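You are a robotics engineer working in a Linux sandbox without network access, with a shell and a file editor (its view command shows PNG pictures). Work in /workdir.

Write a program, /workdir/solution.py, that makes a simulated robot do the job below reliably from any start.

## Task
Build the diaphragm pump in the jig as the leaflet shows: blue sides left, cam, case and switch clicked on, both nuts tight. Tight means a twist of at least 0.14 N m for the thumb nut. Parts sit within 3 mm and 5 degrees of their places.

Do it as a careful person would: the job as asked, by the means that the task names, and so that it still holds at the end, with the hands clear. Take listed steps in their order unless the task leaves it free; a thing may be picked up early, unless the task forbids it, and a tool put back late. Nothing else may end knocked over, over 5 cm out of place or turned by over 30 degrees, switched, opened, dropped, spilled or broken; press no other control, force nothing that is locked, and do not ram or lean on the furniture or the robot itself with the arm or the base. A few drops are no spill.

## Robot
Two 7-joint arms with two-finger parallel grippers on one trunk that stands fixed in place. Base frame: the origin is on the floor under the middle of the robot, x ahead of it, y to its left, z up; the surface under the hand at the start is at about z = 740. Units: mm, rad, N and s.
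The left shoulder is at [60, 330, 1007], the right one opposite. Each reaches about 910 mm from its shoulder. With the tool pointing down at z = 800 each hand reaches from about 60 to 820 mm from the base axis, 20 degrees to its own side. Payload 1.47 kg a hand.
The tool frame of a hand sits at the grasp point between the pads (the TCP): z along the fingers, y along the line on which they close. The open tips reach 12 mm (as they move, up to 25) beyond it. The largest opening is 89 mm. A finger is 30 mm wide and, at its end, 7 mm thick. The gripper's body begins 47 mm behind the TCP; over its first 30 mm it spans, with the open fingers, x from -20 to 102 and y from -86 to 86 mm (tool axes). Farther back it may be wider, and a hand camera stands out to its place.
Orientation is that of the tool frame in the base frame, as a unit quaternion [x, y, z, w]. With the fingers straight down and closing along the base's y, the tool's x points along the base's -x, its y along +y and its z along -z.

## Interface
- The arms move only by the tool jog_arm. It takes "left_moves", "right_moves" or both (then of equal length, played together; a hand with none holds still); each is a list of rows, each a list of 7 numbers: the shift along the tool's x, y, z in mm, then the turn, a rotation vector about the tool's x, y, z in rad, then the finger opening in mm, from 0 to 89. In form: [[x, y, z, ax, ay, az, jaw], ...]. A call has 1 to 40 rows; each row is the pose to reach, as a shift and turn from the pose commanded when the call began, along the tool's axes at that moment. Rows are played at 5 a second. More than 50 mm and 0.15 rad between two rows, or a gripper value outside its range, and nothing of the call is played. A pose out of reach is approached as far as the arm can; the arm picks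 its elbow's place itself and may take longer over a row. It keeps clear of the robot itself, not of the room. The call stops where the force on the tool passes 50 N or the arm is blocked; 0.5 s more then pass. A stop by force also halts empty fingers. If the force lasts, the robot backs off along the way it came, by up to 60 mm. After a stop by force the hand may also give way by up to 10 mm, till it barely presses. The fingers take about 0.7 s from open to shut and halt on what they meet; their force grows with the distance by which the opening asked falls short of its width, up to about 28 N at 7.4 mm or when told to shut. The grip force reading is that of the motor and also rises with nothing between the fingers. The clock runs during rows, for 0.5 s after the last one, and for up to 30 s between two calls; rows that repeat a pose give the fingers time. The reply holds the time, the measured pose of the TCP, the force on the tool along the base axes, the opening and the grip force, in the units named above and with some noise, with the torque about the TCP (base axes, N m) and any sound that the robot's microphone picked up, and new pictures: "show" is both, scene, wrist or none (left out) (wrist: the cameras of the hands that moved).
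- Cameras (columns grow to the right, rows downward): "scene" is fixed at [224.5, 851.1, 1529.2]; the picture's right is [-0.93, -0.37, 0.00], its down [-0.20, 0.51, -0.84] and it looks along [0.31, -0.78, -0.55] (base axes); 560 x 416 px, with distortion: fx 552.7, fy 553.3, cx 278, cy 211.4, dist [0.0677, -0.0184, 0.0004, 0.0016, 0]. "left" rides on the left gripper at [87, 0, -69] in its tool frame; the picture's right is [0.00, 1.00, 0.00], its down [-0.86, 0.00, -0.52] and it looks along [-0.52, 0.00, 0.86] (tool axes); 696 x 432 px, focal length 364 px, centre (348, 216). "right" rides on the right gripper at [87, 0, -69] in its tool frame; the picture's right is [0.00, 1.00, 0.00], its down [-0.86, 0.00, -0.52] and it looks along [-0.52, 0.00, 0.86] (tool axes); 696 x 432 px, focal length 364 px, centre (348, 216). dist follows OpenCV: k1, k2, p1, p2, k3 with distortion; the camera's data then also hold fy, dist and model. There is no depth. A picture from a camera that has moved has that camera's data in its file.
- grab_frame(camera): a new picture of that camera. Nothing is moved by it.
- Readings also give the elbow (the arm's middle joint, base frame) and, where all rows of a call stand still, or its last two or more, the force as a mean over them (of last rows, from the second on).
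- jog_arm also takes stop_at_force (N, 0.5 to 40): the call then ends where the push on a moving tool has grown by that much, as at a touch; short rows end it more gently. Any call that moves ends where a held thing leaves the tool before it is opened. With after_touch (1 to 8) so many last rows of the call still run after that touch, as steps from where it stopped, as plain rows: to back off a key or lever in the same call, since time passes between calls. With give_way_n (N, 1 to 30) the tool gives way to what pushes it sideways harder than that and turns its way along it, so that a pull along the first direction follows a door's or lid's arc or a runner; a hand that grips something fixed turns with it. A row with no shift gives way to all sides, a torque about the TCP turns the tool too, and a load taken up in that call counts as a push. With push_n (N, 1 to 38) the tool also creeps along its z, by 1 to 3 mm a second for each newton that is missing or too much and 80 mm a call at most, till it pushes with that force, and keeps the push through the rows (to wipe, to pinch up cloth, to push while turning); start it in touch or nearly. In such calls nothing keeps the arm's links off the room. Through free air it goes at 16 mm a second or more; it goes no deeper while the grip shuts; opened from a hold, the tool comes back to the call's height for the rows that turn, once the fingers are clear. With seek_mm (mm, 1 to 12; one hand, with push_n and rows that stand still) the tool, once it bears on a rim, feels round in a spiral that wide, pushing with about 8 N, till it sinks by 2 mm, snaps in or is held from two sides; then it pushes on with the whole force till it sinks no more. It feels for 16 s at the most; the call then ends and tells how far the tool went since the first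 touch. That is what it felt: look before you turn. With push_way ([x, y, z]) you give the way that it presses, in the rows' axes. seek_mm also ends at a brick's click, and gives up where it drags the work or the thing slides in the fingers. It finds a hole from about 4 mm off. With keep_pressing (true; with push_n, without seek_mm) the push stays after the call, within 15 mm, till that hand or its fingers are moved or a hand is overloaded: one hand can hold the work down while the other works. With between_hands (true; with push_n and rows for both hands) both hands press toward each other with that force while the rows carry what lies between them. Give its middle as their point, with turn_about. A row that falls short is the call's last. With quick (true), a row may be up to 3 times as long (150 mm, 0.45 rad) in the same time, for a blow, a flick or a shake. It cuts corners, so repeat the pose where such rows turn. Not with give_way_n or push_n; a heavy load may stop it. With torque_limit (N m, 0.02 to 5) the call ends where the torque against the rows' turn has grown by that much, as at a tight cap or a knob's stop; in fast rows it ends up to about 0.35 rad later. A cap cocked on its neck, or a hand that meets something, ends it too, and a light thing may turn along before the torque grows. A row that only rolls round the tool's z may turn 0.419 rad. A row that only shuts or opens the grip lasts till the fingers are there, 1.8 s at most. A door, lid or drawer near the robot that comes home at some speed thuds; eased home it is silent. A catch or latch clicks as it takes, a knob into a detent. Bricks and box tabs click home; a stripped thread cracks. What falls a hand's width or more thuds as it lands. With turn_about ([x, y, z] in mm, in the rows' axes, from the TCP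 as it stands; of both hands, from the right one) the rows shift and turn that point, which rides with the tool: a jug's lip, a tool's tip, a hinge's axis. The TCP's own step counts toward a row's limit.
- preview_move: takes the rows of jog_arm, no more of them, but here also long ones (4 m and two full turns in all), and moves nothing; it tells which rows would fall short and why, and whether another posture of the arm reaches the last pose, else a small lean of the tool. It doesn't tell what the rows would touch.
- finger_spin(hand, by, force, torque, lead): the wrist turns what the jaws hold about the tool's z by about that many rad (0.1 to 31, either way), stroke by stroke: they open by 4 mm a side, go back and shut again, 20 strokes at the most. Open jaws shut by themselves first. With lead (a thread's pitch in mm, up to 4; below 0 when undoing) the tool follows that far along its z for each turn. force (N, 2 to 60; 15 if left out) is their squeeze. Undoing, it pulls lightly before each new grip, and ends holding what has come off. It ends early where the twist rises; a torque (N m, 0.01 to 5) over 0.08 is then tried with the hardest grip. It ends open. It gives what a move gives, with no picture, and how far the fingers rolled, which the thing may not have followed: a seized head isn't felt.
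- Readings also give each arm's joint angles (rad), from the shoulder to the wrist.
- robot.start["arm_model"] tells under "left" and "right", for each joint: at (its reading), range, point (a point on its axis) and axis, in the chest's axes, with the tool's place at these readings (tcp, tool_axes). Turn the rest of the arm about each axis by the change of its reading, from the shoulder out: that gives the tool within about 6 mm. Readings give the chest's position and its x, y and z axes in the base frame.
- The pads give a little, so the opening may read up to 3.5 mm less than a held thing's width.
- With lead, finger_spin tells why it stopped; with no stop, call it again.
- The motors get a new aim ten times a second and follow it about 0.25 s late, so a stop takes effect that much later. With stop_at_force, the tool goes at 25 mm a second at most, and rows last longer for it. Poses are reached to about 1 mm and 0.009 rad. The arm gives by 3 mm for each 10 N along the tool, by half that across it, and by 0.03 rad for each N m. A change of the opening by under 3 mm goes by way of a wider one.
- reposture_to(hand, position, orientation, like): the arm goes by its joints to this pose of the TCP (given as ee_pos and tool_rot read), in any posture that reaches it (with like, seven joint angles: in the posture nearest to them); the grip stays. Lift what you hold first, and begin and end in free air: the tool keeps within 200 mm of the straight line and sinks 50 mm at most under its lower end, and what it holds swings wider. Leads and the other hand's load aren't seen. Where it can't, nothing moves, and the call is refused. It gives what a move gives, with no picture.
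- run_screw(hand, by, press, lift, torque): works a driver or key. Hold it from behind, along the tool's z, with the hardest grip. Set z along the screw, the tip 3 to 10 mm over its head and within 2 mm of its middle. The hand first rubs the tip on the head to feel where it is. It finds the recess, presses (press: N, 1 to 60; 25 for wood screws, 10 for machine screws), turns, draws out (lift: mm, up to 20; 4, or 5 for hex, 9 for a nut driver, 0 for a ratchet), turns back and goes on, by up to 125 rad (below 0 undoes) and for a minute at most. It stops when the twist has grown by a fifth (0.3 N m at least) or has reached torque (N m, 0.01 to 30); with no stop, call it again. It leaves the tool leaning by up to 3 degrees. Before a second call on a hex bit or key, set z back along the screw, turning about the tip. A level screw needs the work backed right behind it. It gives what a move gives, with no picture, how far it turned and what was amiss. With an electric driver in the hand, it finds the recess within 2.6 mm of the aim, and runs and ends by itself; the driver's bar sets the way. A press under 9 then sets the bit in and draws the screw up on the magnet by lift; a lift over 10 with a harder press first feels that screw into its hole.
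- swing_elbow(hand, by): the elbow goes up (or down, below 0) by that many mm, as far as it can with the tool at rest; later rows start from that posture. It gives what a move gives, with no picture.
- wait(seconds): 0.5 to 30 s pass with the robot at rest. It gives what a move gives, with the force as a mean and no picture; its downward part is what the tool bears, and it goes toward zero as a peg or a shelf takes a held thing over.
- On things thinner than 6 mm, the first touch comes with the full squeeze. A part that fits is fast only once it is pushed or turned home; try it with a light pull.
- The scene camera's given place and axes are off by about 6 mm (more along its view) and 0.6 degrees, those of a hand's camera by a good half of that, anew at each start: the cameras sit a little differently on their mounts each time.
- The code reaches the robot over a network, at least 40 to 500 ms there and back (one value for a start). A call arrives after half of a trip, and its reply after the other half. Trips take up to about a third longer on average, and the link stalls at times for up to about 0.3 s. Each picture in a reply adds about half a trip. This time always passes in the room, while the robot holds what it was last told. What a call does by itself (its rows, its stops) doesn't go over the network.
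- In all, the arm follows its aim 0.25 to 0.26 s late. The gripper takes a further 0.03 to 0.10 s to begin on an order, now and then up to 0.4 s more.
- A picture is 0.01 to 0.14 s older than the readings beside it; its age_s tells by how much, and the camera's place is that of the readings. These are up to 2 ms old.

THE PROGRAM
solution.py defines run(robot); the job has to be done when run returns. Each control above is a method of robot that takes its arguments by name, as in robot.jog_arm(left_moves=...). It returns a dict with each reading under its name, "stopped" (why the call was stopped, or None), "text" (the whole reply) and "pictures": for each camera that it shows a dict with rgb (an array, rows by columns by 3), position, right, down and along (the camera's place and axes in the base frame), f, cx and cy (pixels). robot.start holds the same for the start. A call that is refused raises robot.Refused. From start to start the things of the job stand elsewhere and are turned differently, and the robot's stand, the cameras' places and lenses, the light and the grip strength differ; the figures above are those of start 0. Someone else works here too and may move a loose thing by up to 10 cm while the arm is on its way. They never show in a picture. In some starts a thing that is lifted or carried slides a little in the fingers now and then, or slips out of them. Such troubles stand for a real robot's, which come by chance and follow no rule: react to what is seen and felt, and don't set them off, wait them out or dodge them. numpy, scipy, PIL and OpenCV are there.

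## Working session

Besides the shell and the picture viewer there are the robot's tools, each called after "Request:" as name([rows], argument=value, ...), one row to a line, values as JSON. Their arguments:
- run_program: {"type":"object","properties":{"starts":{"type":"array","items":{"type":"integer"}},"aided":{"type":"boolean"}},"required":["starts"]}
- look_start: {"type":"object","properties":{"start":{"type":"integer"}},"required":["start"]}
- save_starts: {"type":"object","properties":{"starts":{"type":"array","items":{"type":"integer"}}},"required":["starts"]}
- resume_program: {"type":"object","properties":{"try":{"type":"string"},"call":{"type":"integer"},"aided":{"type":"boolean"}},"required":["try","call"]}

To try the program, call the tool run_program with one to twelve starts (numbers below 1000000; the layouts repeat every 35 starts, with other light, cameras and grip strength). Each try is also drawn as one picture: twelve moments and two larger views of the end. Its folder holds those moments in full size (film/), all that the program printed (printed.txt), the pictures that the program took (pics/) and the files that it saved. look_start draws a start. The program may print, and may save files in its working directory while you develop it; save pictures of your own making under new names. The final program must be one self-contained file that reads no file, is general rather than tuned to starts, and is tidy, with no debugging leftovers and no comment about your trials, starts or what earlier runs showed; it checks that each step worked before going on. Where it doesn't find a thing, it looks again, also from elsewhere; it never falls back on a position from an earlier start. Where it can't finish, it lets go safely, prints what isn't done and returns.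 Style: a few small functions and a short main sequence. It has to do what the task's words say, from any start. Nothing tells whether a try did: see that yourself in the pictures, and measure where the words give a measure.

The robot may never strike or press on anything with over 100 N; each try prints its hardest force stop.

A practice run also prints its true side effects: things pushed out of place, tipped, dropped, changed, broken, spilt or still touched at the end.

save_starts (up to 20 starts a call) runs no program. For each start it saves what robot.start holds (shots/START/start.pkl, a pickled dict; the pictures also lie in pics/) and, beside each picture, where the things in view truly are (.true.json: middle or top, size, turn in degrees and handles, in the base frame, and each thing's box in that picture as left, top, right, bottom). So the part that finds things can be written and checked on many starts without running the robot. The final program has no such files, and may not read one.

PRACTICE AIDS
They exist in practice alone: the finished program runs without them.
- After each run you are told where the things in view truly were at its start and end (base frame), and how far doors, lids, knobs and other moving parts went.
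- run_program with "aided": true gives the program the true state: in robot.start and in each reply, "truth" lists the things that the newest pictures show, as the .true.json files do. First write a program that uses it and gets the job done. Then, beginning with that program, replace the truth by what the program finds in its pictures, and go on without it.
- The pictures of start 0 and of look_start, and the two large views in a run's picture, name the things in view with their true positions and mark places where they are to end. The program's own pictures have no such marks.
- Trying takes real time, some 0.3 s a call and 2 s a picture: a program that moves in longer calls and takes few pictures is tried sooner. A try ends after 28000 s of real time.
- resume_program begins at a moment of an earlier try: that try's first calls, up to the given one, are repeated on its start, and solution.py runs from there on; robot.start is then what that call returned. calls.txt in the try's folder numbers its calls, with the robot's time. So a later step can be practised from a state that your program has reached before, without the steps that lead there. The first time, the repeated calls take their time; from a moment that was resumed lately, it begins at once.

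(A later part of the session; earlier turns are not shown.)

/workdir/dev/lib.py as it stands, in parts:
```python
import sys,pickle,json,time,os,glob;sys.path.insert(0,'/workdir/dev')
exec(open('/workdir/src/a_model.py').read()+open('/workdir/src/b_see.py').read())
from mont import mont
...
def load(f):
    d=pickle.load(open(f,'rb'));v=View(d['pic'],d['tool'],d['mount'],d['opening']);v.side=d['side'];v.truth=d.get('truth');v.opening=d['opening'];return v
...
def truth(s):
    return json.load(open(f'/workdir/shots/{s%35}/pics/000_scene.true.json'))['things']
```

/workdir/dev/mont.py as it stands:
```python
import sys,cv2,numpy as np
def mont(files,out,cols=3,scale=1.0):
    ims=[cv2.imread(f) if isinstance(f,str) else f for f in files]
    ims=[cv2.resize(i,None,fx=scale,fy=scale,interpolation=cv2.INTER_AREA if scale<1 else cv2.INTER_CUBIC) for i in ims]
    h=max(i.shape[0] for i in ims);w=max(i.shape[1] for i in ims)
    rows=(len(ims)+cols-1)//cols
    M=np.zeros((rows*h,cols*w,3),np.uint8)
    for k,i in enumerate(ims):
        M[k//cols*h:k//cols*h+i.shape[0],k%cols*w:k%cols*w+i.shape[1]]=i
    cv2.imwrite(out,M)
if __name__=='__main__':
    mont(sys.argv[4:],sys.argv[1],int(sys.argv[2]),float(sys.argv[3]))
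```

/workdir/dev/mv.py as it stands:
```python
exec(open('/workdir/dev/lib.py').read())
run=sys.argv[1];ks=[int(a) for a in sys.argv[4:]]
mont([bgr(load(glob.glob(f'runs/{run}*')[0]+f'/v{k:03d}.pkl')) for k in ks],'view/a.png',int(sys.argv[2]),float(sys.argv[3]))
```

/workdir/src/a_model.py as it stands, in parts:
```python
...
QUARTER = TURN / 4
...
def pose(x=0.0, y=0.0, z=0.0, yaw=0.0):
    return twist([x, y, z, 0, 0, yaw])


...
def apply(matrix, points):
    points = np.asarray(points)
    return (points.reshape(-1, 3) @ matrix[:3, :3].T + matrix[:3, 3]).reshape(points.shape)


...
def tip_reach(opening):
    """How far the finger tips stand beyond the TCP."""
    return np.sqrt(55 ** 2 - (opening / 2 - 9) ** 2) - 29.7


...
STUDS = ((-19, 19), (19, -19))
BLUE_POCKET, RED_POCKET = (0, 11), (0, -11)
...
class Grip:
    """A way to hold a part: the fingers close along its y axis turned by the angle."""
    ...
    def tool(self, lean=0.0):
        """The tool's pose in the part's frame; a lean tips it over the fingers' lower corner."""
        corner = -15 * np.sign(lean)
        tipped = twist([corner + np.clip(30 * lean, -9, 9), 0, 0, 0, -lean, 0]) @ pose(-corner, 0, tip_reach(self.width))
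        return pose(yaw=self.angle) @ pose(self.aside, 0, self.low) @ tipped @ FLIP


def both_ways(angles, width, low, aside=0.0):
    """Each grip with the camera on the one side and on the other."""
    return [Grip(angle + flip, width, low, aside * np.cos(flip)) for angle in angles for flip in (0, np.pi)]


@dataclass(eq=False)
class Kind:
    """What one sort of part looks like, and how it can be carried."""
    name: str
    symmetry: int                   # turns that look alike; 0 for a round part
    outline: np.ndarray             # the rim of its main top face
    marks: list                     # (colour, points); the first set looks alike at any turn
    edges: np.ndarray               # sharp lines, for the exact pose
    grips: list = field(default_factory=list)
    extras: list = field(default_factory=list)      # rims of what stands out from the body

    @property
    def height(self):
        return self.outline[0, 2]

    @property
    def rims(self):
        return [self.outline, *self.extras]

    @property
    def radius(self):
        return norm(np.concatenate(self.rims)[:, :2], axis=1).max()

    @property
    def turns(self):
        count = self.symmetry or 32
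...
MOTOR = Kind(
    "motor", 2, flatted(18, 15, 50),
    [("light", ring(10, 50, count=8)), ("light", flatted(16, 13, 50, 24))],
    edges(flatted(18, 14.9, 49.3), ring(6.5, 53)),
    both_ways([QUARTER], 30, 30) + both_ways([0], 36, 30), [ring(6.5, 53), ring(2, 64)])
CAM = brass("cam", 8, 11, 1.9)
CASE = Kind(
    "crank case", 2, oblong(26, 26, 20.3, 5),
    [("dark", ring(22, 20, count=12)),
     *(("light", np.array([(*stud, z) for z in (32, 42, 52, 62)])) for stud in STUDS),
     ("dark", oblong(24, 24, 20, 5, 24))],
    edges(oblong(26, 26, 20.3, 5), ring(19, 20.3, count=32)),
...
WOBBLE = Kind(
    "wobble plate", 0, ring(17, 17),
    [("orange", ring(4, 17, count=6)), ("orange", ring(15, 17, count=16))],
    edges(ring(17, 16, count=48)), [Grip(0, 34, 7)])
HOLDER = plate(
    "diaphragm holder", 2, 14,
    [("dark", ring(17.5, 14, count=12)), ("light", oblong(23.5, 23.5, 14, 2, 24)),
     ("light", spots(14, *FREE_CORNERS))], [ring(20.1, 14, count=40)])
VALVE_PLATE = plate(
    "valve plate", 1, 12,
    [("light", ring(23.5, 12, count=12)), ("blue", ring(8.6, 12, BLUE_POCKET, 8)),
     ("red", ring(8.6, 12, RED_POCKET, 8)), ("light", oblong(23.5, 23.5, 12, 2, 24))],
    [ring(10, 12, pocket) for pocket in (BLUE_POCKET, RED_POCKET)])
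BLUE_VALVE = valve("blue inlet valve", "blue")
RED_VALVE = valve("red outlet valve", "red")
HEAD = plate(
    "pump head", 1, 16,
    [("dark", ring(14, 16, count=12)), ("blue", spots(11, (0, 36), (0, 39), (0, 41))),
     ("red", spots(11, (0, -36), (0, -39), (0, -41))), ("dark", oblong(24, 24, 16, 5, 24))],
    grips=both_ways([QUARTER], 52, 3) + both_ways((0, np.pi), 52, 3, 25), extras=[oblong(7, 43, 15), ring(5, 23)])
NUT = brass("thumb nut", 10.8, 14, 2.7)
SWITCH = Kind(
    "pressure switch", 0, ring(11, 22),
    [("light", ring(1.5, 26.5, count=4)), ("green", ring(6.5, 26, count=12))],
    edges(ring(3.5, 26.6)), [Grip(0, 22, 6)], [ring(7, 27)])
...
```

View /workdir/start0/pics/000_scene.png

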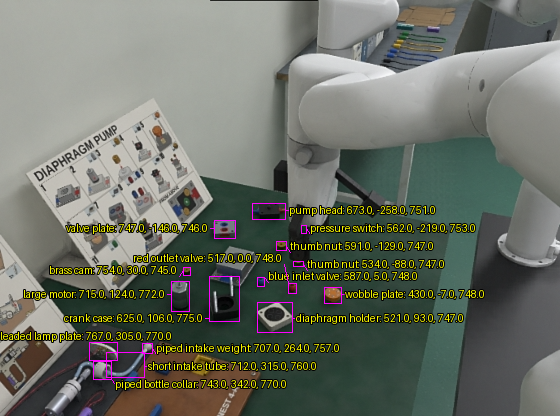

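```bash
cd /workdir; cat shots/0/pics/000_scene.true.json | head -c 3500; ls shots | wc -l; ls view
```

```text
{"time_s": 0.0, "things": [{"name": "large motor", "centre": [715.0, 124.0, 772.0], "size": [35.0, 30.0, 64.0], "yaw": 113.0, "tilt": 0, "foot_top_z": [740.0, 804.0], "box": [171, 281, 189, 311]}, {"name": "wobble plate", "centre": [430.0, -7.0, 748.0], "size": [34.0, 34.0, 17.0], "yaw": 107.0, "tilt": 0, "foot_top_z": [740.0, 757.0], "box": [324, 287, 341, 303]}, {"name": "diaphragm holder", "centre": [521.0, 93.0, 747.0], "size": [52.0, 52.0, 14.0], "yaw": 146.0, "tilt": 0, "foot_top_z": [740.0, 754.0], "box": [257, 302, 292, 332]}, {"name": "valve plate", "centre": [747.0, -146.0, 746.0], "size": [52.0, 52.0, 12.0], "yaw": 117.0, "tilt": 0, "foot_top_z": [740.0, 752.0], "box": [214, 220, 235, 238]}, {"name": "blue inlet valve", "centre": [587.0, 5.0, 748.0], "size": [14.0, 14.0, 16.0], "yaw": 171.0, "tilt": 0, "foot_top_z": [740.0, 756.0], "box": [257, 277, 264, 286]}, {"name": "red outlet valve", "centre": [517.0, 0.0, 748.0], "size": [14.0, 14.0, 16.0], "yaw": -25.0, "tilt": 0, "foot_top_z": [740.0, 756.0], "box": [288, 283, 296, 293]}, {"name": "pump head", "centre": [673.0, -258.0, 751.0], "size": [86.0, 52.0, 23.0], "yaw": -154.0, "tilt": 0, "foot_top_z": [740.0, 763.0], "box": [252, 203, 285, 219]}, {"name": "brass cam", "centre": [754.0, 30.0, 745.0], "size": [16.0, 16.0, 11.0], "yaw": 76.0, "tilt": 0, "foot_top_z": [740.0, 751.0], "box": [183, 267, 190, 275]}, {"name": "crank case", "centre": [625.0, 106.0, 775.0], "size": [52.0, 52.0, 71.0], "yaw": 34.0, "tilt": 0, "foot_top_z": [740.0, 811.0], "box": [209, 276, 239, 321]}, {"name": "thumb nut", "centre": [534.0, -88.0, 747.0], "size": [22.0, 22.0, 14.0], "yaw": -44.0, "tilt": 0, "foot_top_z": [740.0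, 754.0], "box": [293, 261, 303, 266]}, {"name": "thumb nut", "centre": [591.0, -129.0, 747.0], "size": [22.0, 22.0, 14.0], "yaw": 128.0, "tilt": 0, "foot_top_z": [740.0, 754.0], "box": [276, 241, 286, 250]}, {"name": "pressure switch", "centre": [562.0, -219.0, 753.0], "size": [22.0, 22.0, 26.0], "yaw": -111.0, "tilt": 0, "foot_top_z": [740.0, 766.0], "box": [301, 225, 306, 233]}, {"name": "piped intake weight", "centre": [707.0, 264.0, 757.0], "size": [21.0, 14.0, 14.0], "yaw": 90.0, "tilt": 0, "foot_top_z": [750.0, 764.0], "box": [142, 343, 152, 353]}, {"name": "short intake tube", "centre": [712.0, 315.0, 760.0], "corners": [[707.0, 275.0, 757.0], [707.0, 275.0, 757.0], [733.0, 342.0, 770.0], [718.0, 339.0, 767.0]], "top_z": 770.0, "box": [106, 352, 144, 377]}, {"name": "piped bottle collar", "centre": [743.0, 342.0, 770.0], "size": [27.0, 17.0, 27.0], "yaw": -90.0, "tilt": 0, "foot_top_z": [756.0, 783.0], "box": [93, 361, 111, 379]}, {"name": "leaded lamp plate", "centre": [767.0, 305.0, 770.0], "size": [5.0, 56.0, 34.0], "yaw": -90.0, "tilt": 0, "foot_top_z": [752.0, 787.0], "box": [89, 342, 117, 360]}]}35
a.png
b.png
```

```bash
cd /workdir; export OMP_NUM_THREADS=1 OPENBLAS_NUM_THREADS=1; cat > /tmp/l.py <<'E'
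exec(open('/workdir/dev/lib.py').read())
import collections
A=[]
for s in range(35):
    T=truth(s)
    J=json.load(open(f'/workdir/shots/{s}/pics/000_scene.true.json'))
    A+= [t['centre'][:2] for t in T if t['name'] in K]
    print(s,len([t for t in T if t['name'] in K]),' '.join(f"{t['name'].split()[-1][:3] if 'valve' not in t['name'] else t['name'][:3]}({t['centre'][0]:.0f},{t['centre'][1]:.0f})" for t in T if t['name'] in K), [k for k in J if k not in('time_s','things')])
A=np.array(A);print(A.min(0),A.max(0))
E
python /tmp/l.py; grep -v '  view' runs/007_start1/log.txt | head -30; cat runs/007_start1/printed.txt | tail -5
```

```text
0 12 mot(715,124) pla(430,-7) hol(521,93) val(747,-146) blu(587,5) red(517,0) hea(673,-258) cam(754,30) cas(625,106) nut(534,-88) nut(591,-129) swi(562,-219) []
1 12 mot(547,223) pla(558,125) hol(442,244) val(675,-51) blu(534,-4) red(573,178) hea(790,179) cam(695,250) cas(626,309) nut(468,55) nut(413,66) swi(592,-173) []
2 12 mot(531,51) pla(734,-161) hol(522,-77) val(776,75) blu(578,224) red(704,117) hea(734,-240) cam(754,-28) cas(682,188) nut(496,-10) nut(628,-81) swi(584,-191) []
3 12 mot(708,53) pla(729,230) hol(418,141) val(416,-69) blu(500,-262) red(726,-49) hea(797,-247) cam(747,145) cas(577,163) nut(536,-75) nut(677,-53) swi(543,-227) []
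4 12 mot(452,37) pla(670,119) hol(353,150) val(670,-87) blu(461,-76) red(722,-211) hea(368,-151) cam(709,13) cas(545,139) nut(529,10) nut(530,-93) swi(635,-179) []
5 12 mot(461,162) pla(561,79) hol(368,265) val(633,-46) blu(685,151) red(467,68) hea(607,-151) cam(636,225) cas(610,292) nut(402,179) nut(442,13) swi(553,-73) []
6 12 mot(663,64) pla(649,-164) hol(551,155) val(489,-8) blu(698,191) red(723,-198) hea(725,-68) cam(706,125) cas(635,185) nut(387,-35) nut(517,-228) swi(608,-244) []
7 12 mot(806,84) pla(686,317) hol(512,248) val(699,-58) blu(668,258) red(631,-130) hea(552,-82) cam(720,237) cas(779,220) nut(509,115) nut(452,94) swi(537,6) []
8 12 mot(762,81) pla(663,241) hol(536,129) val(708,-28) blu(492,-62) red(767,1) hea(696,-121) cam(747,160) cas(539,302) nut(618,-18) nut(486,30) swi(545,-133) []
9 12 mot(613,177) pla(678,-15) hol(477,199) val(430,103) blu(735,72) red(535,116) hea(705,-168) cam(717,122) cas(642,249) nut(554,-41) nut(452,-66) swi(567,-131) []
10 12 mot(510,326) pla(455,166) hol(378,263) val(741,285) blu(687,30) red(562,-109) hea(570,12) cam(719,126) cas(655,239) nut(411,33) nut(464,-26) swi(702,-120) []
11 12 mot(714,89) pla(770,-105) hol(500,83) val(561,-228) blu(597,83) red(794,29) hea(685,-207) cam(746,22) cas(614,150) nut(544,7) nut(666,-117) swi(558,-60) []
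12 12 mot(665,175) pla(542,-14) hol(468,-21) val(682,89) blu(534,179) red(687,-301) hea(524,80) cam(712,-6) cas(600,144) nut(695,-112) nut(482,-180) swi(672,-180) []
13 12 mot(507,125) pla(614,122) hol(478,-132) val(718,-204) blu(545,-49) red(528,-197) hea(813,-261) cam(791,24) cas(610,205) nut(582,-118) nut(652,-100) swi(515,-264) []
14 12 mot(590,61) pla(444,222) hol(490,94) val(475,-63) blu(793,160) red(751,-156) hea(476,-204) cam(779,30) cas(649,187) nut(505,29) nut(612,-86) swi(645,-166) []
15 12 mot(679,241) pla(522,96) hol(481,183) val(757,-176) blu(614,-257) red(590,112) hea(725,54) cam(746,154) cas(593,175) nut(533,32) nut(440,3) swi(614,-135) []
16 12 mot(765,-73) pla(716,-154) hol(522,159) val(420,-131) blu(530,-152) red(604,-292) hea(705,-241) cam(818,123) cas(680,135) nut(473,16) nut(531,-97) swi(533,-35) []
17 12 mot(581,-147) pla(671,69) hol(473,26) val(593,-245) blu(664,234) red(526,-102) hea(700,-178) cam(533,98) cas(634,159) nut(563,-87) nut(617,-80) swi(372,-151) []
18 12 mot(676,110) pla(523,-163) hol(385,11) val(723,-63) blu(719,-264) red(572,-333) hea(437,-227) cam(685,63) cas(600,91) nut(517,-115) nut(635,-196) swi(557,-226) []
19 12 mot(732,115) pla(494,227) hol(728,318) val(750,-152) blu(578,224) red(618,25) hea(521,-9) cam(714,167) cas(646,270) nut(454,127) nut(403,52) swi(545,-113) []
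20 12 mot(448,217) pla(533,206) hol(614,260) val(766,-173) blu(611,-41) red(760,28) hea(511,21) cam(778,160) cas(764,269) nut(573,130) nut(743,-54) swi(522,-110) []
21 12 mot(760,-101) pla(696,190) hol(512,108) val(411,-28) blu(623,82) red(678,64) hea(646,-303) cam(677,108) cas(794,144) nut(710,-114) nut(576,-75) swi(687,-174) []
22 12 mot(695,202) pla(447,253) hol(397,182) val(733,-23) blu(561,36) red(695,76) hea(604,-140) cam(698,283) cas(548,255) nut(390,38) nut(439,102) swi(504,-137) []
23 12 mot(732,-91) pla(667,229) hol(456,105) val(743,-245) blu(474,188) red(681,-84) hea(647,-192) cam(736,204) cas(658,139) nut(572,49) nut(602,-88) swi(576,-192) []
24 12 mot(728,63) pla(691,0) hol(594,192) val(428,43) blu(771,-65) red(512,120) hea(686,-101) cam(714,187) cas(706,264) nut(563,-11) nut(613,-85) swi(574,-181) []
25 12 mot(722,179) pla(723,48) hol(452,159) val(667,-83) blu(492,-25) red(484,19) hea(731,-202) cam(722,122) cas(636,154) nut(551,-178) nut(363,-67) swi(737,-131) []
26 12 mot(823,340) pla(541,152) hol(464,142) val(617,-51) blu(578,90) red(746,175) hea(513,4) cam(728,237) cas(591,276) nut(712,-20) nut(744,72) swi(631,-131) []
27 12 mot(645,150) pla(773,230) hol(496,73) val(646,-101) blu(464,153) red(537,-203) hea(718,56) cam(732,178) cas(665,233) nut(506,-82) nut(550,-117) swi(505,-126) []
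28 12 mot(352,185) pla(649,156) hol(367,76) val(712,-45) blu(426,26) red(512,-18) hea(556,-116) cam(703,135) cas(612,261) nut(475,19) nut(451,-72) swi(631,-139) []
29 12 mot(689,107) pla(554,33) hol(481,6) val(767,42) blu(771,-21) red(751,-110) hea(695,-241) cam(753,117) cas(578,134) nut(637,-150) nut(520,-134) swi(591,-181) []
30 12 mot(568,56) pla(781,103) hol(476,-40) val(772,-53) blu(533,127) red(620,-213) hea(722,-162) cam(718,181) cas(622,251) nut(571,-52) nut(653,-75) swi(600,-162) []
31 12 mot(723,223) pla(605,322) hol(471,92) val(732,57) blu(462,-127) red(537,-162) hea(728,-78) cam(698,177) cas(540,283) nut(555,-8) nut(415,6) swi(620,-43) []
32 12 mot(503,126) pla(533,13) hol(408,-58) val(740,64) blu(572,-66) red(537,-185) hea(711,-172) cam(625,181) cas(485,207) nut(494,72) nut(625,-92) swi(720,-87) []
33 12 mot(527,41) pla(504,-54) hol(723,112) val(727,-154) blu(630,-299) red(419,-124) hea(765,-357) cam(703,9) cas(637,93) nut(644,-167) nut(526,-189) swi(487,-268) []
34 12 mot(732,-69) pla(526,244) hol(756,160) val(588,-10) blu(811,-93) red(633,-100) hea(496,-96) cam(686,240) cas(782,321) nut(578,67) nut(477,57) swi(655,-49) []
[ 352. -357.] [823. 340.]
[-0.014, 1.241, 1.264, 1.239, -1.307, 1.145, -2.409] [635.4 110.1 844.6] 0.29649070820611045
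[0.342, 1.312, 1.15, 0.646, -1.114, 1.422, -1.969] [645.9 123.5 850.2] 0.11882001302985591
[0.365, 1.304, 1.136, 0.623, -1.108, 1.414, -1.07] [646.5 131.2 859.1] 0.14281614709733065
[0.251, 1.19, 1.159, 0.874, -1.094, 1.34, -0.949] [628.1 141.6 892.8] 0.2001559417031248
[0.314, 1.265, 1.047, 0.721, -1.019, 1.325, 0.138] [654.3 124.  851. ] 0.1623169059706601grep: runs/007_start1/log.txt: No such file or directory
```

```bash
cd /workdir; export OMP_NUM_THREADS=1 OPENBLAS_NUM_THREADS=1; python dev/mv.py 007_start1 4 0.6 1 2 3 4 5 6 7 8 9 10 11 12; ls runs/007_start1 | head -40; ls runs/007_start1*/ -d
```

```text
calls.txt
film
film.png
pics
printed.txt
solution.py
v001.pkl
v002.pkl
v003.pkl
v004.pkl
v005.pkl
v006.pkl
v007.pkl
v008.pkl
v009.pkl
v010.pkl
v011.pkl
v012.pkl
v013.pkl
v014.pkl
v015.pkl
v016.pkl
v017.pkl
v018.pkl
v019.pkl
v020.pkl
v021.pkl
v022.pkl
v023.pkl
v024.pkl
runs/007_start1/
runs/007_start10/
runs/007_start13/
runs/007_start14/
runs/007_start16/
```

View /workdir/view/a.png

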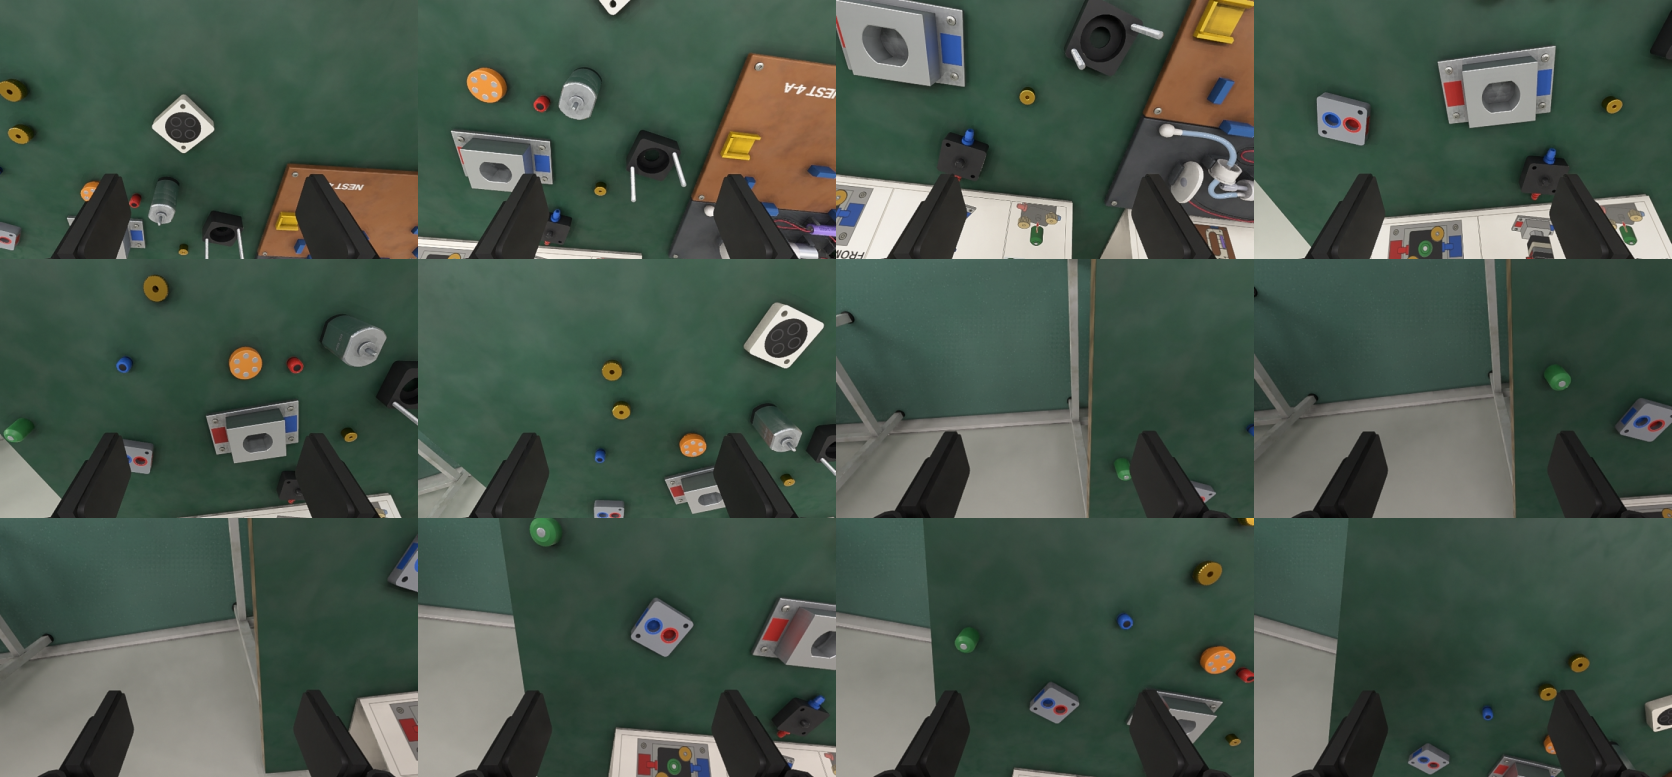

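```bash
cd /workdir; tail -50 runs/007_start1/solution.py; python - <<'E'
import pickle,numpy as np
c=pickle.load(open('dev/cal7.pkl','rb'))
for k,v in c.items(): print(k,v[0][:3,3].round(1))
E
```

```text
        self.note(self.robot.wait(seconds=0.5))
        picture = self.robot.grab_frame(camera=self.side)["pictures"][self.side]
        tool = self.tool.copy()
        tool[:3, :3] = (self.camera_of(picture) @ inv(self.given_mount))[:3, :3]
        return View(picture, tool, self.mount, self.width)

    def facing(self, target, distance, roll, lean=0.0):
        """The pose from which the camera looks at the target."""
        for extra in np.arange(0, 0.8, 0.02):
            tool = self.leaned(self.upright(target, roll), lean + extra)
            tool[:3, 3] += target - apply(tool @ self.mount, (0, 0, distance))
            if self.reaches(tool, 3):
                break
        return tool

    @property
    def rest(self):
        return pose(400, 350 * self.sign, 960, self.sign * 0.3) @ FLIP

    def unfold(self):
        """Goes to the resting place with the elbow out, from where the whole table is reached."""
        self.note(self.robot.reposture_to(hand=self.side, position=self.rest[:3, 3].tolist(), like=ELBOW_OUT,
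                                          orientation=Rotation.from_matrix(self.rest[:3, :3]).as_quat().tolist()))
        self.aim = self.tool

import pickle
np.set_printoptions(precision=2,suppress=True,linewidth=170)
_n=[0]
_look=Hand.look
def look(self):
    v=_look(self);_n[0]+=1
    pickle.dump(dict(side=self.side,pic=dict(rgb=v.rgb.astype('u1'),f=v.focal,cx=v.centre[0]+.5,cy=v.centre[1]+.5),tool=v.tool,mount=v.mount,opening=self.width,truth=self.reply.get('truth')),open(f'v{_n[0]:03d}.pkl','wb'))
    return v
Hand.look=look
def run(robot):
    hands=[Hand(robot,s) for s in('left','right')]
    for h in hands: h.unfold()
    views=[]
    for h in hands:
        for x,y in ((400,270),(550,270),(690,270),(660,90),(540,90),(400,90)):
            h.travel(h.within_reach(h.upright((x,y*h.sign,900),0.25)))
            views.append(h.look())
        h.travel(h.rest)
    sc,jig=max((f for v in views for f in detect(v,JIG,(450,-250),(800,300))),key=lambda f:f[0])
    print(sc,untwist(jig))
    for h in hands:
        V=[]
        for roll,dist,lean in ((.2,250,0),(.2,180,0.3),(.9,180,0),(1.8,190,-0.2),(1.8,230,0.2),(3.0,180,0)):
            h.travel(h.facing(jig[:3,3]+(0,0,25),dist,roll,lean),860);V.append(h.look());print(h.reply[h.side+'_joint angles'],h.tool[:3,3],tilt_of(h.tool))
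        h.travel(h.rest,900)
(1, 'left') [659.9 125.2 740.4]
(1, 'right') [659.8 125.2 740.6]
(2, 'left') [660.3  25.2 739.6]
(2, 'right') [659.8  25.2 740.3]
(4, 'left') [610.2  25.1 739.4]
(4, 'right') [610.2  25.1 739. ]
(5, 'left') [610.1 125.3 739.8]
(5, 'right') [610.1 125.2 739.9]
(8, 'left') [659.9 125.2 739.3]
(8, 'right') [659.8 125.3 740.2]
(10, 'left') [610.2 125.  740. ]
(10, 'right') [610.3 125.1 740.1]
(13, 'left') [659.9  25.4 739.8]
(13, 'right') [659.8  25.3 739.6]
(14, 'left') [660.1  25.  739.6]
(14, 'right') [660.   25.  739.9]
(16, 'left') [660.1 -24.8 739.3]
(16, 'right') [660.1 -25.1 739.9]
(27, 'left') [610.   25.1 739.7]
(27, 'right') [609.9  25.2 740.2]
(33, 'left') [610.  -74.6 739.6]
(33, 'right') [610.  -74.6 739.9]
(34, 'left') [660.1 125.3 739.7]
(34, 'right') [659.7 125.2 741.7]
```

```bash
cd /workdir; for r in 017 018 019; do echo == $r; grep -v '  view' runs/${r}_start17/log.txt | cut -c1-520 | tail -14; done; tail -32 runs/018_start17/solution.py
```

```text
== 017
      truth thumb nut [617.0, -80.0, 747.0] 100.0 0 [740.0, 754.0]
   #390 t787 finger_spin right {'hand': 'right', 'by': 6.283, 'lead': 1.0, 'torque': 0.2} pos [591.8  44.7 887.9] F [-0.3  0.4  0.1] T [ 0.   -0.01  0.02] w 32.6 g 0.1 | fingers rolled: 6.283 strokes: 3
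roll 5.236967550306058 [0.651, 0.709, -0.059, 1.258, 0.051, 1.183, 2.068]
      truth thumb nut [592.0, 45.0, 862.0] -171.0 0 [855.0, 869.0]
      truth thumb nut [617.0, -80.0, 747.0] 100.0 0 [740.0, 754.0]
   #393 t814 finger_spin right {'hand': 'right', 'by': 6.283, 'lead': 1.0, 'torque': 0.2} pos [593.   44.9 887.8] F [-0.5  1.1 -0.1] T [ 0.   -0.02  0.02] w 32.6 g 0.1 | fingers rolled: 6.283 strokes: 3
roll 5.238986113879799 [0.686, 0.71, -0.113, 1.258, 0.087, 1.18, 2.049]
      truth thumb nut [592.0, 44.0, 861.0] -170.0 0 [854.0, 868.0]
      truth thumb nut [617.0, -80.0, 747.0] 100.0 0 [740.0, 754.0]
   #396 t841 finger_spin right {'hand': 'right', 'by': 6.283, 'lead': 1.0, 'torque': 0.2} pos [591.9  45.1 887.2] F [-1.1 -0.1  0. ] T [ 0.02 -0.03 -0.01] w 33.5 g 0.0 | fingers rolled: 6.283 strokes: 3
roll 5.234583493224156 [0.709, 0.702, -0.141, 1.279, 0.103, 1.162, 2.04]
      truth thumb nut [592.0, 45.0, 861.0] -170.0 0 [854.0, 868.0]
      truth thumb nut [617.0, -80.0, 747.0] 100.0 0 [740.0, 754.0]
== saved nut_spun at call 398
== 018
      truth pump head [610.0, 25.0, 848.0] -91.0 0 [836.0, 859.0]
== saved nut_tight at call 402
   #403 t900 jog_arm right {'show': 'none'} pos [592.7  43.9 886.1] F [-0.4 -0.8  0. ] T [ 0.03  0.02 -0.01] w 21.4 g 27.7 | 
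   #404 t902 jog_arm right {'show': 'none'} pos [592.6  44.9 886.3] F [-1.1 -0.4  1.1] T [-0.09  0.13 -0.08] w 21.4 g 27.8 | 
   #405 t903 jog_arm right {'show': 'none'} pos [592.9  45.  886.3] F [-1.4  0.   0.6] T [0.02 0.15 0.  ] w 21.4 g 27.5 | 
   #406 t904 jog_arm right {'show': 'none'} pos [592.4  44.5 886.2] F [0.6 1.  1.1] T [ 0.04 -0.18  0.02] w 21.4 g 27.7 | 
   #407 t905 jog_arm right {'show': 'none'} pos [592.3  44.7 886.2] F [ 0.1  1.  -0.7] T [-0.01 -0.09  0.06] w 21.4 g 27.8 | 
   #408 t906 jog_arm right {'show': 'none'} pos [592.4  44.3 886.4] F [0.2 2.5 0.5] T [ 0.06 -0.04  0.18] w 21.7 g 27.7 | 
   #409 t908 jog_arm right {'show': 'none'} pos [592.3  43.8 886.5] F [1.2 1.8 2.6] T [ 0.08 -0.17  0.17] w 21.7 g 28.0 | 
   #410 t909 jog_arm right {'show': 'none'} pos [592.2  43.9 886.4] F [0.9 0.5 2. ] T [0.01 0.   0.18] w 21.7 g 27.8 | 
   #411 t910 jog_arm right {'show': 'none'} pos [592.5  44.1 886.4] F [-0.7 -0.1  1. ] T [ 0.03 -0.05  0.23] w 21.7 g 28.3 | 
   #412 t911 jog_arm right {'show': 'none'} pos [592.4  44.2 886.3] F [-1.1  0.6  0.4] T [0.   0.01 0.18] w 21.7 g 27.6 | 
      truth thumb nut [592.0, 45.0, 859.0] 139.0 0 [852.0, 866.0]
      truth pump head [610.0, 26.0, 848.0] -93.0 0 [836.0, 859.0]
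== 019
8 0.103 174.4 [(-93.0, [836.0, 860.0]), (135.0, [852.0, 867.0])] []
9 0.11 169.6 [(-93.0, [836.0, 860.0]), (134.0, [852.0, 866.0])] []
10 0.093 165.2 [(-93.0, [836.0, 859.0]), (133.0, [852.0, 866.0])] []
11 0.047 160.2 [(-93.0, [836.0, 860.0]), (133.0, [852.0, 866.0])] []
12 0.033 155.8 [(-93.0, [836.0, 859.0]), (133.0, [852.0, 866.0])] []
13 0.063 151.0 [(-93.0, [836.0, 860.0]), (133.0, [852.0, 866.0])] []
14 0.103 146.7 [(-93.0, [836.0, 860.0]), (133.0, [852.0, 866.0])] []
15 0.127 142.1 [(-93.0, [836.0, 860.0]), (132.0, [852.0, 866.0])] []
16 0.083 137.6 [(-93.0, [836.0, 859.0]), (131.0, [852.0, 866.0])] []
17 0.07 133.0 [(-93.0, [836.0, 859.0]), (131.0, [852.0, 866.0])] []
18 0.077 128.3 [(-93.0, [836.0, 859.0]), (130.0, [852.0, 866.0])] []
19 0.097 123.7 [(-93.0, [836.0, 859.0]), (130.0, [852.0, 866.0])] []
20 0.063 119.1 [(-93.0, [836.0, 859.0]), (130.0, [852.0, 866.0])] []
21 0.097 114.6 [(-93.0, [836.0, 859.0]), (130.0, [852.0, 866.0])] []
    h.play(h.line(pose(0, 0, -1) @ seat @ inv(held), 4), stop_at_force=4)
    log('part at', untwist(h.tool @ held))
    if (h.tool @ held)[2, 3] > seat[2, 3] + 2: h.play([h.aim] * 2, push_n=push, seek_mm=seek)
    else: h.play([h.aim] * 5, push_n=push)
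    log('part at', untwist(h.tool @ held)); in_hand(h, kind, held); told(h, name)
    if after: after(h, held)
    h.play([h.aim] * 3, width + rel, show='none')
    h.play(h.line(pose(0, 0, 80) @ h.aim, 15), show='none')
    h.look(); told(h, name)
    save(name, S)

def high(h, target, d, roll, lean, low):
    while h.facing(target, d, roll, lean)[2, 3] < low: d += 5
    return h.facing(target, d, roll, lean)

def run(robot):
    robot = wrap(robot); robot.n = 0
    S = resume('/workdir/runs/017_start17/st_nut_spun_398.pkl')
    L, R = S['hands']; jig = S['jig']
    d = np.radians
    h = R; kind = NUT; name = 'nut'
    for k in range(3):
        r = robot.finger_spin(hand=h.side, by=18, lead=.8, torque=.2); h.note(r); h.aim = h.tool
        log('roll', h.roll(h.tool), {k: v for k, v in r.items() if not k.startswith(('left_', 'right_', 'truth', 'text', 'pict', 'chest'))})
        h.look(); told(h, name); told(h, 'head'); told(h, 'motor')
        if r['stopped']: break
    save('nut_tight', S)
    h.play([h.aim] * 3, 0, show='none')
    h.play([h.aim @ pose(yaw=-.02 * k) for k in range(1, 4)], show='none')
    for k in range(8):
        h.play([h.aim @ pose(yaw=.03)] * 3, show='none')
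    h.look(); told(h, name); told(h, 'head')
```

```bash
cd /workdir; for r in 008 009 010 011; do echo == $r; grep -v '  view' runs/${r}_start17/log.txt | grep -v truth | cut -c1-400 | tail -22; done
```

```text
== 008
left [609.84  25.13 739.35   0.    -0.     0.  ] 0.5903954802259888
right [609.82  25.17 740.14   0.    -0.     0.  ] 0.594632768361582
== saved cal at call 48
== 009
== saved motor_above at call 68
   #69 t141 jog_arm right {'push_n': 10, 'seek_mm': 4} pos [609.2  25.7 801.2] F [ 0.4  1.1 -3. ] T [ 0.02 -0.01  0.02] w 30.2 g 27.7 | right joints allow a turn about the tool's z of: [4.363, -2.618] the right tool went since the first touch: [-1.5, -0.4, 0.2] stopped in row 2 (right hand): it sank and bears again, or is held from two sides; the commanded pose is now the measured one
part at [609.9   24.67 746.26  -0.01  -0.01  -0.01]
   in hand [-0.07 -0.35 -0.16 -0.    0.   -0.  ] 0.62 held at [-1.92 -0.22 55.09] width 30.2
   #72 t143 jog_arm right {'show': 'none'} pos [609.2  25.7 801.4] F [-0.8  0.   0. ] T [ 0.   -0.02  0.  ] w 46.5 g 0.1 | right joints allow a turn about the tool's z of: [4.363, -2.618]
   #73 t145 jog_arm right {'show': 'none'} pos [608.8  24.7 850.7] F [0.4 0.1 0. ] T [-0.02 -0.01  0.01] w 46.5 g 0.1 | right joints allow a turn about the tool's z of: [4.014, -2.618]
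== saved motor at call 76
cam detect 1.0 [531.68  99.3  740.     0.     0.     0.  ] fit [532.74  98.23 739.14   0.    -0.     0.  ] 0.57
   #84 t174 jog_arm left {'stop_at_force': 8} pos [532.4  97.6 767.2] F [ 0.8 -0.1  0.6] T [-0.06  0.01 -0.01] w 29.5 g 0.0 | left joints allow a turn about the tool's z of: [0.873, -6.283]
   #87 t178 jog_arm left {'show': 'none'} pos [532.5  97.7 767.3] F [0.  0.8 0.6] T [-0.04  0.    0.02] w 15.5 g 28.0 | left joints allow a turn about the tool's z of: [0.873, -6.283]
   #90 t180 jog_arm left {'show': 'none'} pos [533.1  98.  807.2] F [ 0.1  0.3 -0.6] T [-0.01 -0.01  0.01] w 15.5 g 27.9 | left joints allow a turn about the tool's z of: [0.873, -5.76]
   in hand [-0.26 -0.46  0.29  0.   -0.01 -0.  ] 0.66 held at [ 0.11  0.05 27.87] width 15.5
   #94 t187 jog_arm left {'show': 'none'} pos [611.8  25.2 840.3] F [-0.4  0.3  0.3] T [ 0.    0.   -0.02] w 15.5 g 27.9 | left joints allow a turn about the tool's z of: [0.873, -5.585]
part at [611.41  25.2  812.43  -0.     0.     0.  ]
   in hand [-0.17 -0.13  0.35  0.   -0.01  0.  ] 0.72 held at [ 0.29 -0.08 27.52] width 15.5
== saved cam_above at call 96
   #97 t192 jog_arm left {'push_n': 20, 'seek_mm': 4} pos [610.4  24.8 823.7] F [0.7 0.8 0.9] T [-0.02  0.04 -0.03] w 14.9 g 27.7 | left joints allow a turn about the tool's z of: [0.873, -5.934] the left tool went since the first touch: [-1.0, 0.1, -3.2] heard: snap stopped in row 2 (left hand): it sank and bears again, or is held from two sides; the commanded pose is now the measured one
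part at [609.89  24.88 796.18   0.01  -0.01   0.01]
   in hand [ 1.63 -0.44  0.37 -0.   -0.01  0.  ] 0.5 held at [-1.34 -0.52 27.13] width 14.9
   #100 t194 jog_arm left {'show': 'none'} pos [610.4  24.8 823.7] F [0.1 0.8 0. ] T [ 0.   -0.02 -0.02] w 30.1 g 0.0 | left joints allow a turn about the tool's z of: [0.873, -5.934]
   #101 t196 jog_arm left {'show': 'none'} pos [609.6  24.2 873.4] F [0.3 0.7 0.2] T [0.01 0.   0.02] w 30.1 g 0.1 | left joints allow a turn about the tool's z of: [0.873, -5.585]
== saved cam at call 103
== 010
crank case detect 0.74 [632.86 159.98 740.     0.     0.     0.25] fit [633.42 159.   739.71   0.     0.     0.24] 0.3
   #111 t229 jog_arm left {'stop_at_force': 8} pos [633.5 155.  777.9] F [-0.4 -1.1  6. ] T [-0.27 -0.03  0.01] w 67.2 g 2.5 | 
   #114 t232 jog_arm left {'show': 'none'} pos [635.4 157.4 784.3] F [-1.6  2.4 17.4] T [0.06 0.18 0.01] w 40.5 g 3.6 | 
   #117 t235 jog_arm left {'show': 'none'} pos [633.8 157.7 793.6] F [-0.6  0.   0.8] T [0.05 0.   0.  ] w 39.5 g 0.7 | stopped in row 3 (left hand): the held thing left the tool; the commanded pose is now the measured one
   in hand [-0.79 -0.99  0.25 -0.   -0.01  0.03] 0.09 held at [ 2.84  1.2  44.31] width 39.5
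   #121 t242 jog_arm left {'show': 'none'} pos [613.6  23.7 856. ] F [ 0.5  1.2 -0.1] T [0.   0.   0.04] w 39.5 g 0.0 | 
part at [610.52  24.79 811.7   -0.     0.01   0.  ]
   in hand [ 0.3  -0.51  0.01  0.    0.    0.  ] 0.07 held at [ 2.53  0.7  44.3 ] width 39.5
== saved crank_above at call 123
   #124 t264 jog_arm left {'push_n': 20, 'seek_mm': 4} pos [615.6  22.3 793.9] F [0.6 1.3 6.7] T [ 0.04 -0.03  0.  ] w 39.5 g 2.1 | the left tool went since the first touch: [2.3, -0.9, -0.1]
part at [613.09  23.08 749.6    0.     0.    -0.01]
   in hand [-1.31  0.26 -0.18  0.    0.   -0.03] 0.11 held at [ 3.85  0.93 44.48] width 39.5
   #127 t268 jog_arm left {'show': 'none'} pos [615.6  22.6 794.1] F [ 0.  -0.1  0.4] T [ 0.   -0.01 -0.01] w 66.3 g 0.1 | 
   #128 t270 jog_arm left {'show': 'none'} pos [613.3  22.7 858.7] F [ 0.1 -0.8 -0.3] T [ 0.    0.01 -0.01] w 66.3 g 0.1 | 
== saved crank at call 130
== 011
   #124 t251 jog_arm left {'push_n': 20, 'seek_mm': 4} pos [609.2  25.4 822.3] F [-0.2  1.9  1.4] T [ 0.   -0.01  0.  ] w 52.1 g 27.8 | the left tool went since the first touch: [-2.1, 0.7, -5.8] heard: snap stopped in row 2 (left hand): it sank and bears again, or is held from two sides; the commanded pose is now the measured one
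part at [608.71  24.71 788.99   0.     0.01   0.01]
   in hand [-0.2   0.04  0.23 -0.    0.   -0.01] 0.5 held at [ 0.62 -0.78 33.07] width 52.1
   #127 t254 jog_arm left {'show': 'none'} pos [609.2  25.4 822.3] F [-0.2 -0.4 -0.2] T [ 0.   -0.02  0.  ] w 66.0 g 0.1 | 
   #128 t255 jog_arm left {'show': 'none'} pos [609.6  25.7 892.4] F [0.  0.8 0.2] T [ 0.    0.   -0.02] w 66.0 g 0.0 | 
== saved crank at call 130
wobble plate detect 0.92 [671.31  68.83 740.     0.     0.     0.  ] fit [671.35  68.63 739.63  -0.     0.    -0.  ] 0.83
   #144 t285 jog_arm left {'stop_at_force': 8} pos [673.5  68.1 773.2] F [ 0.8  0.2 -0.3] T [ 0.   -0.02 -0.01] w 48.0 g 0.1 | 
   #147 t288 jog_arm left {'show': 'none'} pos [673.5  68.1 773.3] F [-1.5  0.4 -0.7] T [0.01 0.01 0.  ] w 34.0 g 28.1 | 
   #150 t291 jog_arm left {'show': 'none'} pos [670.7  67.7 814.1] F [-0.4  0.3 -1.1] T [0.   0.03 0.03] w 34.0 g 28.3 | 
   in hand [ 0.23  0.31  0.09  0.01  0.   -0.  ] 0.61 held at [ 2.21 -0.12 33.57] width 34.0
   #155 t304 jog_arm left {'show': 'none'} pos [609.1  27.2 849. ] F [-0.1  0.1 -0.5] T [ 0.    0.   -0.02] w 34.0 g 27.9 | 
part at [610.76  25.57 815.43   0.    -0.    -0.  ]
   in hand [-0.44  0.39 -0.4  -0.01 -0.01  0.  ] 0.57 held at [ 1.62 -0.09 33.97] width 34.0
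== saved wobble_above at call 157
   #158 t323 jog_arm left {'push_n': 8, 'seek_mm': 4} pos [609.5  28.9 837.7] F [-1.2 -2.3  8. ] T [-0.15  0.07  0.  ] w 34.0 g 27.7 | the left tool went since the first touch: [0.5, 1.4, 0.2]
part at [610.58  27.22 803.75  -0.02  -0.    -0.04]
   in hand [-0.55 -0.11 -0.37 -0.   -0.01  0.  ] 0.6 held at [ 1.32  0.38 34.35] width 34.0
   #161 t327 jog_arm left {'show': 'none'} pos [609.4  29.  837.4] F [-0.2  0.5  0.4] T [0.01 0.01 0.01] w 41.4 g 0.1 | 
   #162 t328 jog_arm left {'show': 'none'} pos [609.1  29.9 901.4] F [ 0.1  0.5 -0.2] T [ 0.02  0.05 -0.02] w 41.4 g 0.0 | 
== saved wobble at call 164
== saved wob at call 170
```

```bash
cd /workdir; python - <<'E'
import re
p='src/a_model.py'; s=open(p).read()
a=s.index('@dataclass(eq=False)\nclass Step:')
s=s[:a]+'''@dataclass(eq=False)
class Step:
    """One picture of the leaflet: a part, its seat in the jig's frame and the grips that fit there."""
    kind: Kind
    seat: np.ndarray
    entry: float                    # how far over its seat the part first meets the pump
    grips: list
    clicks: bool = False


ANY_ANGLE = np.arange(4) * QUARTER / 2
STEPS = [
    Step(MOTOR, pose(z=6), 24, MOTOR.grips[:2]),
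    Step(CAM, pose(z=59), 11, both_ways(ANY_ANGLE, 16, 2.5), clicks=True),
    Step(CASE, pose(z=50), 20, CASE.grips, clicks=True),
    Step(WOBBLE, pose(z=64), 7, both_ways([-QUARTER / 2], 34, 9.5)),
    Step(HOLDER, pose(z=70), 51, HOLDER.grips),
    Step(VALVE_PLATE, pose(z=84), 37, VALVE_PLATE.grips),
    Step(BLUE_VALVE, pose(*BLUE_POCKET, 90), 6, both_ways([0.7], 14, 8.8, 11)),
    Step(RED_VALVE, pose(*RED_POCKET, 90), 6, both_ways([0.7], 14, 8.8, -11)),
    Step(HEAD, pose(z=96), 25, HEAD.grips[:2]),
    *(Step(NUT, pose(*stud, 112), 9, both_ways(ANY_ANGLE, 22, 7)) for stud in STUDS),
    Step(SWITCH, pose(z=112), 7, both_ways([-QUARTER / 2], 22, 6), clicks=True),
]
'''
open(p,'w').write(s)
E
export OMP_NUM_THREADS=1 OPENBLAS_NUM_THREADS=1; cat > /tmp/l.py <<'E'
exec(open('/workdir/dev/lib.py').read())
cal=pickle.load(open('dev/cal7.pkl','rb'))
for s in range(35):
    T=truth(s)
    print(s, cal.get((s,'left'),[np.zeros((4,4))])[0][:2,3].round(), [(t['name'][:12],t['centre'][:2]) for t in T if t['name'] not in K][:2])
for lean in (0,.3,-.3):
    T=Grip(0,52,3).tool(lean); print(lean,T[:3,3],T[:3,2],apply(T,[(15,0,tip_reach(52)),(-15,0,tip_reach(52)),(102,0,-47)]).round(1).tolist())
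E
python /tmp/l.py; tail -30 runs/014_start17/solution.py
```

```text
0 [0. 0.] [('piped intake', [707.0, 264.0]), ('short intake', [712.0, 315.0])]
1 [660. 125.] [('piped intake', [707.0, 414.0]), ('short intake', [712.0, 465.0])]
2 [660.  25.] []
3 [0. 0.] [('piped intake', [657.0, 314.0]), ('short intake', [662.0, 365.0])]
4 [610.  25.] [('piped intake', [657.0, 314.0]), ('short intake', [662.0, 365.0])]
5 [610. 125.] [('piped intake', [657.0, 414.0])]
6 [0. 0.] [('piped intake', [657.0, 264.0]), ('short intake', [662.0, 314.0])]
7 [0. 0.] [('piped intake', [707.0, 414.0]), ('short intake', [712.0, 465.0])]
8 [660. 125.] [('piped intake', [707.0, 414.0]), ('short intake', [712.0, 465.0])]
9 [0. 0.] [('piped intake', [657.0, 364.0]), ('short intake', [662.0, 414.0])]
10 [610. 125.] [('piped intake', [657.0, 414.0]), ('short intake', [662.0, 465.0])]
11 [0. 0.] [('piped intake', [707.0, 264.0]), ('short intake', [712.0, 315.0])]
12 [0. 0.] [('piped intake', [657.0, 264.0]), ('short intake', [662.0, 315.0])]
13 [660.  25.] [('piped intake', [707.0, 314.0]), ('short intake', [712.0, 365.0])]
14 [660.  25.] [('piped intake', [707.0, 314.0])]
15 [0. 0.] [('piped intake', [657.0, 314.0]), ('short intake', [662.0, 365.0])]
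16 [660. -25.] [('piped intake', [707.0, 264.0]), ('short intake', [712.0, 315.0])]
17 [0. 0.] [('short intake', [662.0, 365.0]), ('leaded lamp ', [717.0, 355.0])]
18 [0. 0.] [('piped intake', [657.0, 214.0])]
19 [0. 0.] []
20 [0. 0.] []
21 [0. 0.] []
22 [0. 0.] [('piped intake', [657.0, 414.0])]
23 [0. 0.] [('piped intake', [707.0, 314.0]), ('short intake', [712.0, 365.0])]
24 [0. 0.] [('piped intake', [657.0, 364.0]), ('short intake', [662.0, 414.0])]
25 [0. 0.] [('piped intake', [657.0, 314.0]), ('short intake', [662.0, 365.0])]
26 [0. 0.] []
27 [610.  25.] [('piped intake', [657.0, 314.0]), ('short intake', [662.0, 365.0])]
28 [0. 0.] [('piped intake', [657.0, 364.0])]
29 [0. 0.] [('piped intake', [707.0, 264.0]), ('short intake', [712.0, 315.0])]
30 [0. 0.] []
31 [0. 0.] [('piped intake', [657.0, 414.0])]
32 [0. 0.] [('piped intake', [657.0, 314.0]), ('short intake', [662.0, 364.0])]
33 [610. -75.] [('piped intake', [657.0, 214.0]), ('short intake', [662.0, 265.0])]
34 [660. 125.] [('piped intake', [707.0, 414.0])]
0 [ 0.    0.   25.61] [ 0.  0. -1.] [[-15.0, 0.0, 3.0], [15.0, 0.0, 3.0], [-102.0, 0.0, 72.6]]
0.3 [ 1.65  0.   29.03] [ 0.3   0.   -0.96] [[-6.0, 0.0, 3.0], [22.7, 0.0, 11.9], [-109.7, 0.0, 43.8]]
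-0.3 [-1.65  0.   29.03] [-0.3   0.   -0.96] [[-22.7, 0.0, 11.9], [6.0, 0.0, 3.0], [-85.2, 0.0, 104.1]]
    log('part at', untwist(h.tool @ held)); held = in_hand(h, kind, held); told(h, name)
    save(name + '_above', S | dict(held=held))
    h.play(h.line(pose(0, 0, -1) @ seat @ inv(held), 4), stop_at_force=4)
    log('part at', untwist(h.tool @ held))
    if (h.tool @ held)[2, 3] > seat[2, 3] + 2: h.play([h.aim] * 2, push_n=push, seek_mm=seek)
    else: h.play([h.aim] * 5, push_n=push)
    log('part at', untwist(h.tool @ held)); in_hand(h, kind, held); told(h, name)
    h.play([h.aim] * 3, width + rel, show='none')
    h.play(h.line(pose(0, 0, 80) @ h.aim, 15), show='none')
    h.look(); told(h, name)
    save(name, S)

def high(h, target, d, roll, lean, low):
    while h.facing(target, d, roll, lean)[2, 3] < low: d += 5
    return h.facing(target, d, roll, lean)

def run(robot):
    robot = wrap(robot); robot.n = 0
    S = resume('/workdir/runs/011_start17/st_wob_170.pkl')
    L, R = S['hands']; jig = S['jig']
    Q = (0.0, np.pi / 2, np.pi, -np.pi / 2)
    fit_part(S, L, HOLDER, 'holder', jig @ pose(0, 0, 71), 861, 3, 52, Q, 10)
    peek(L, (610, 25, 820), .3, .4, 160)
    L.travel(L.rest, 950)
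    fit_part(S, R, VALVE_PLATE, 'valve plate', jig @ pose(0, 0, 85), 861, 3, 52, Q, 10)
    peek(R, (610, 25, 837), .3, -.2, 130); peek(R, (610, 25, 837), .3, .4, 130)
    P = locate(R, RED_VALVE, truth_of('red')[0]['centre'])
    R.travel(high(R, P[:3, 3] + (0, 0, 8), 100, 0, .3, 800), 930, 89); R.look()
    R.travel(high(R, P[:3, 3] + (0, 0, 8), 100, 0, -.2, 800), 0, 89); R.look()
    save('vp', S)
```

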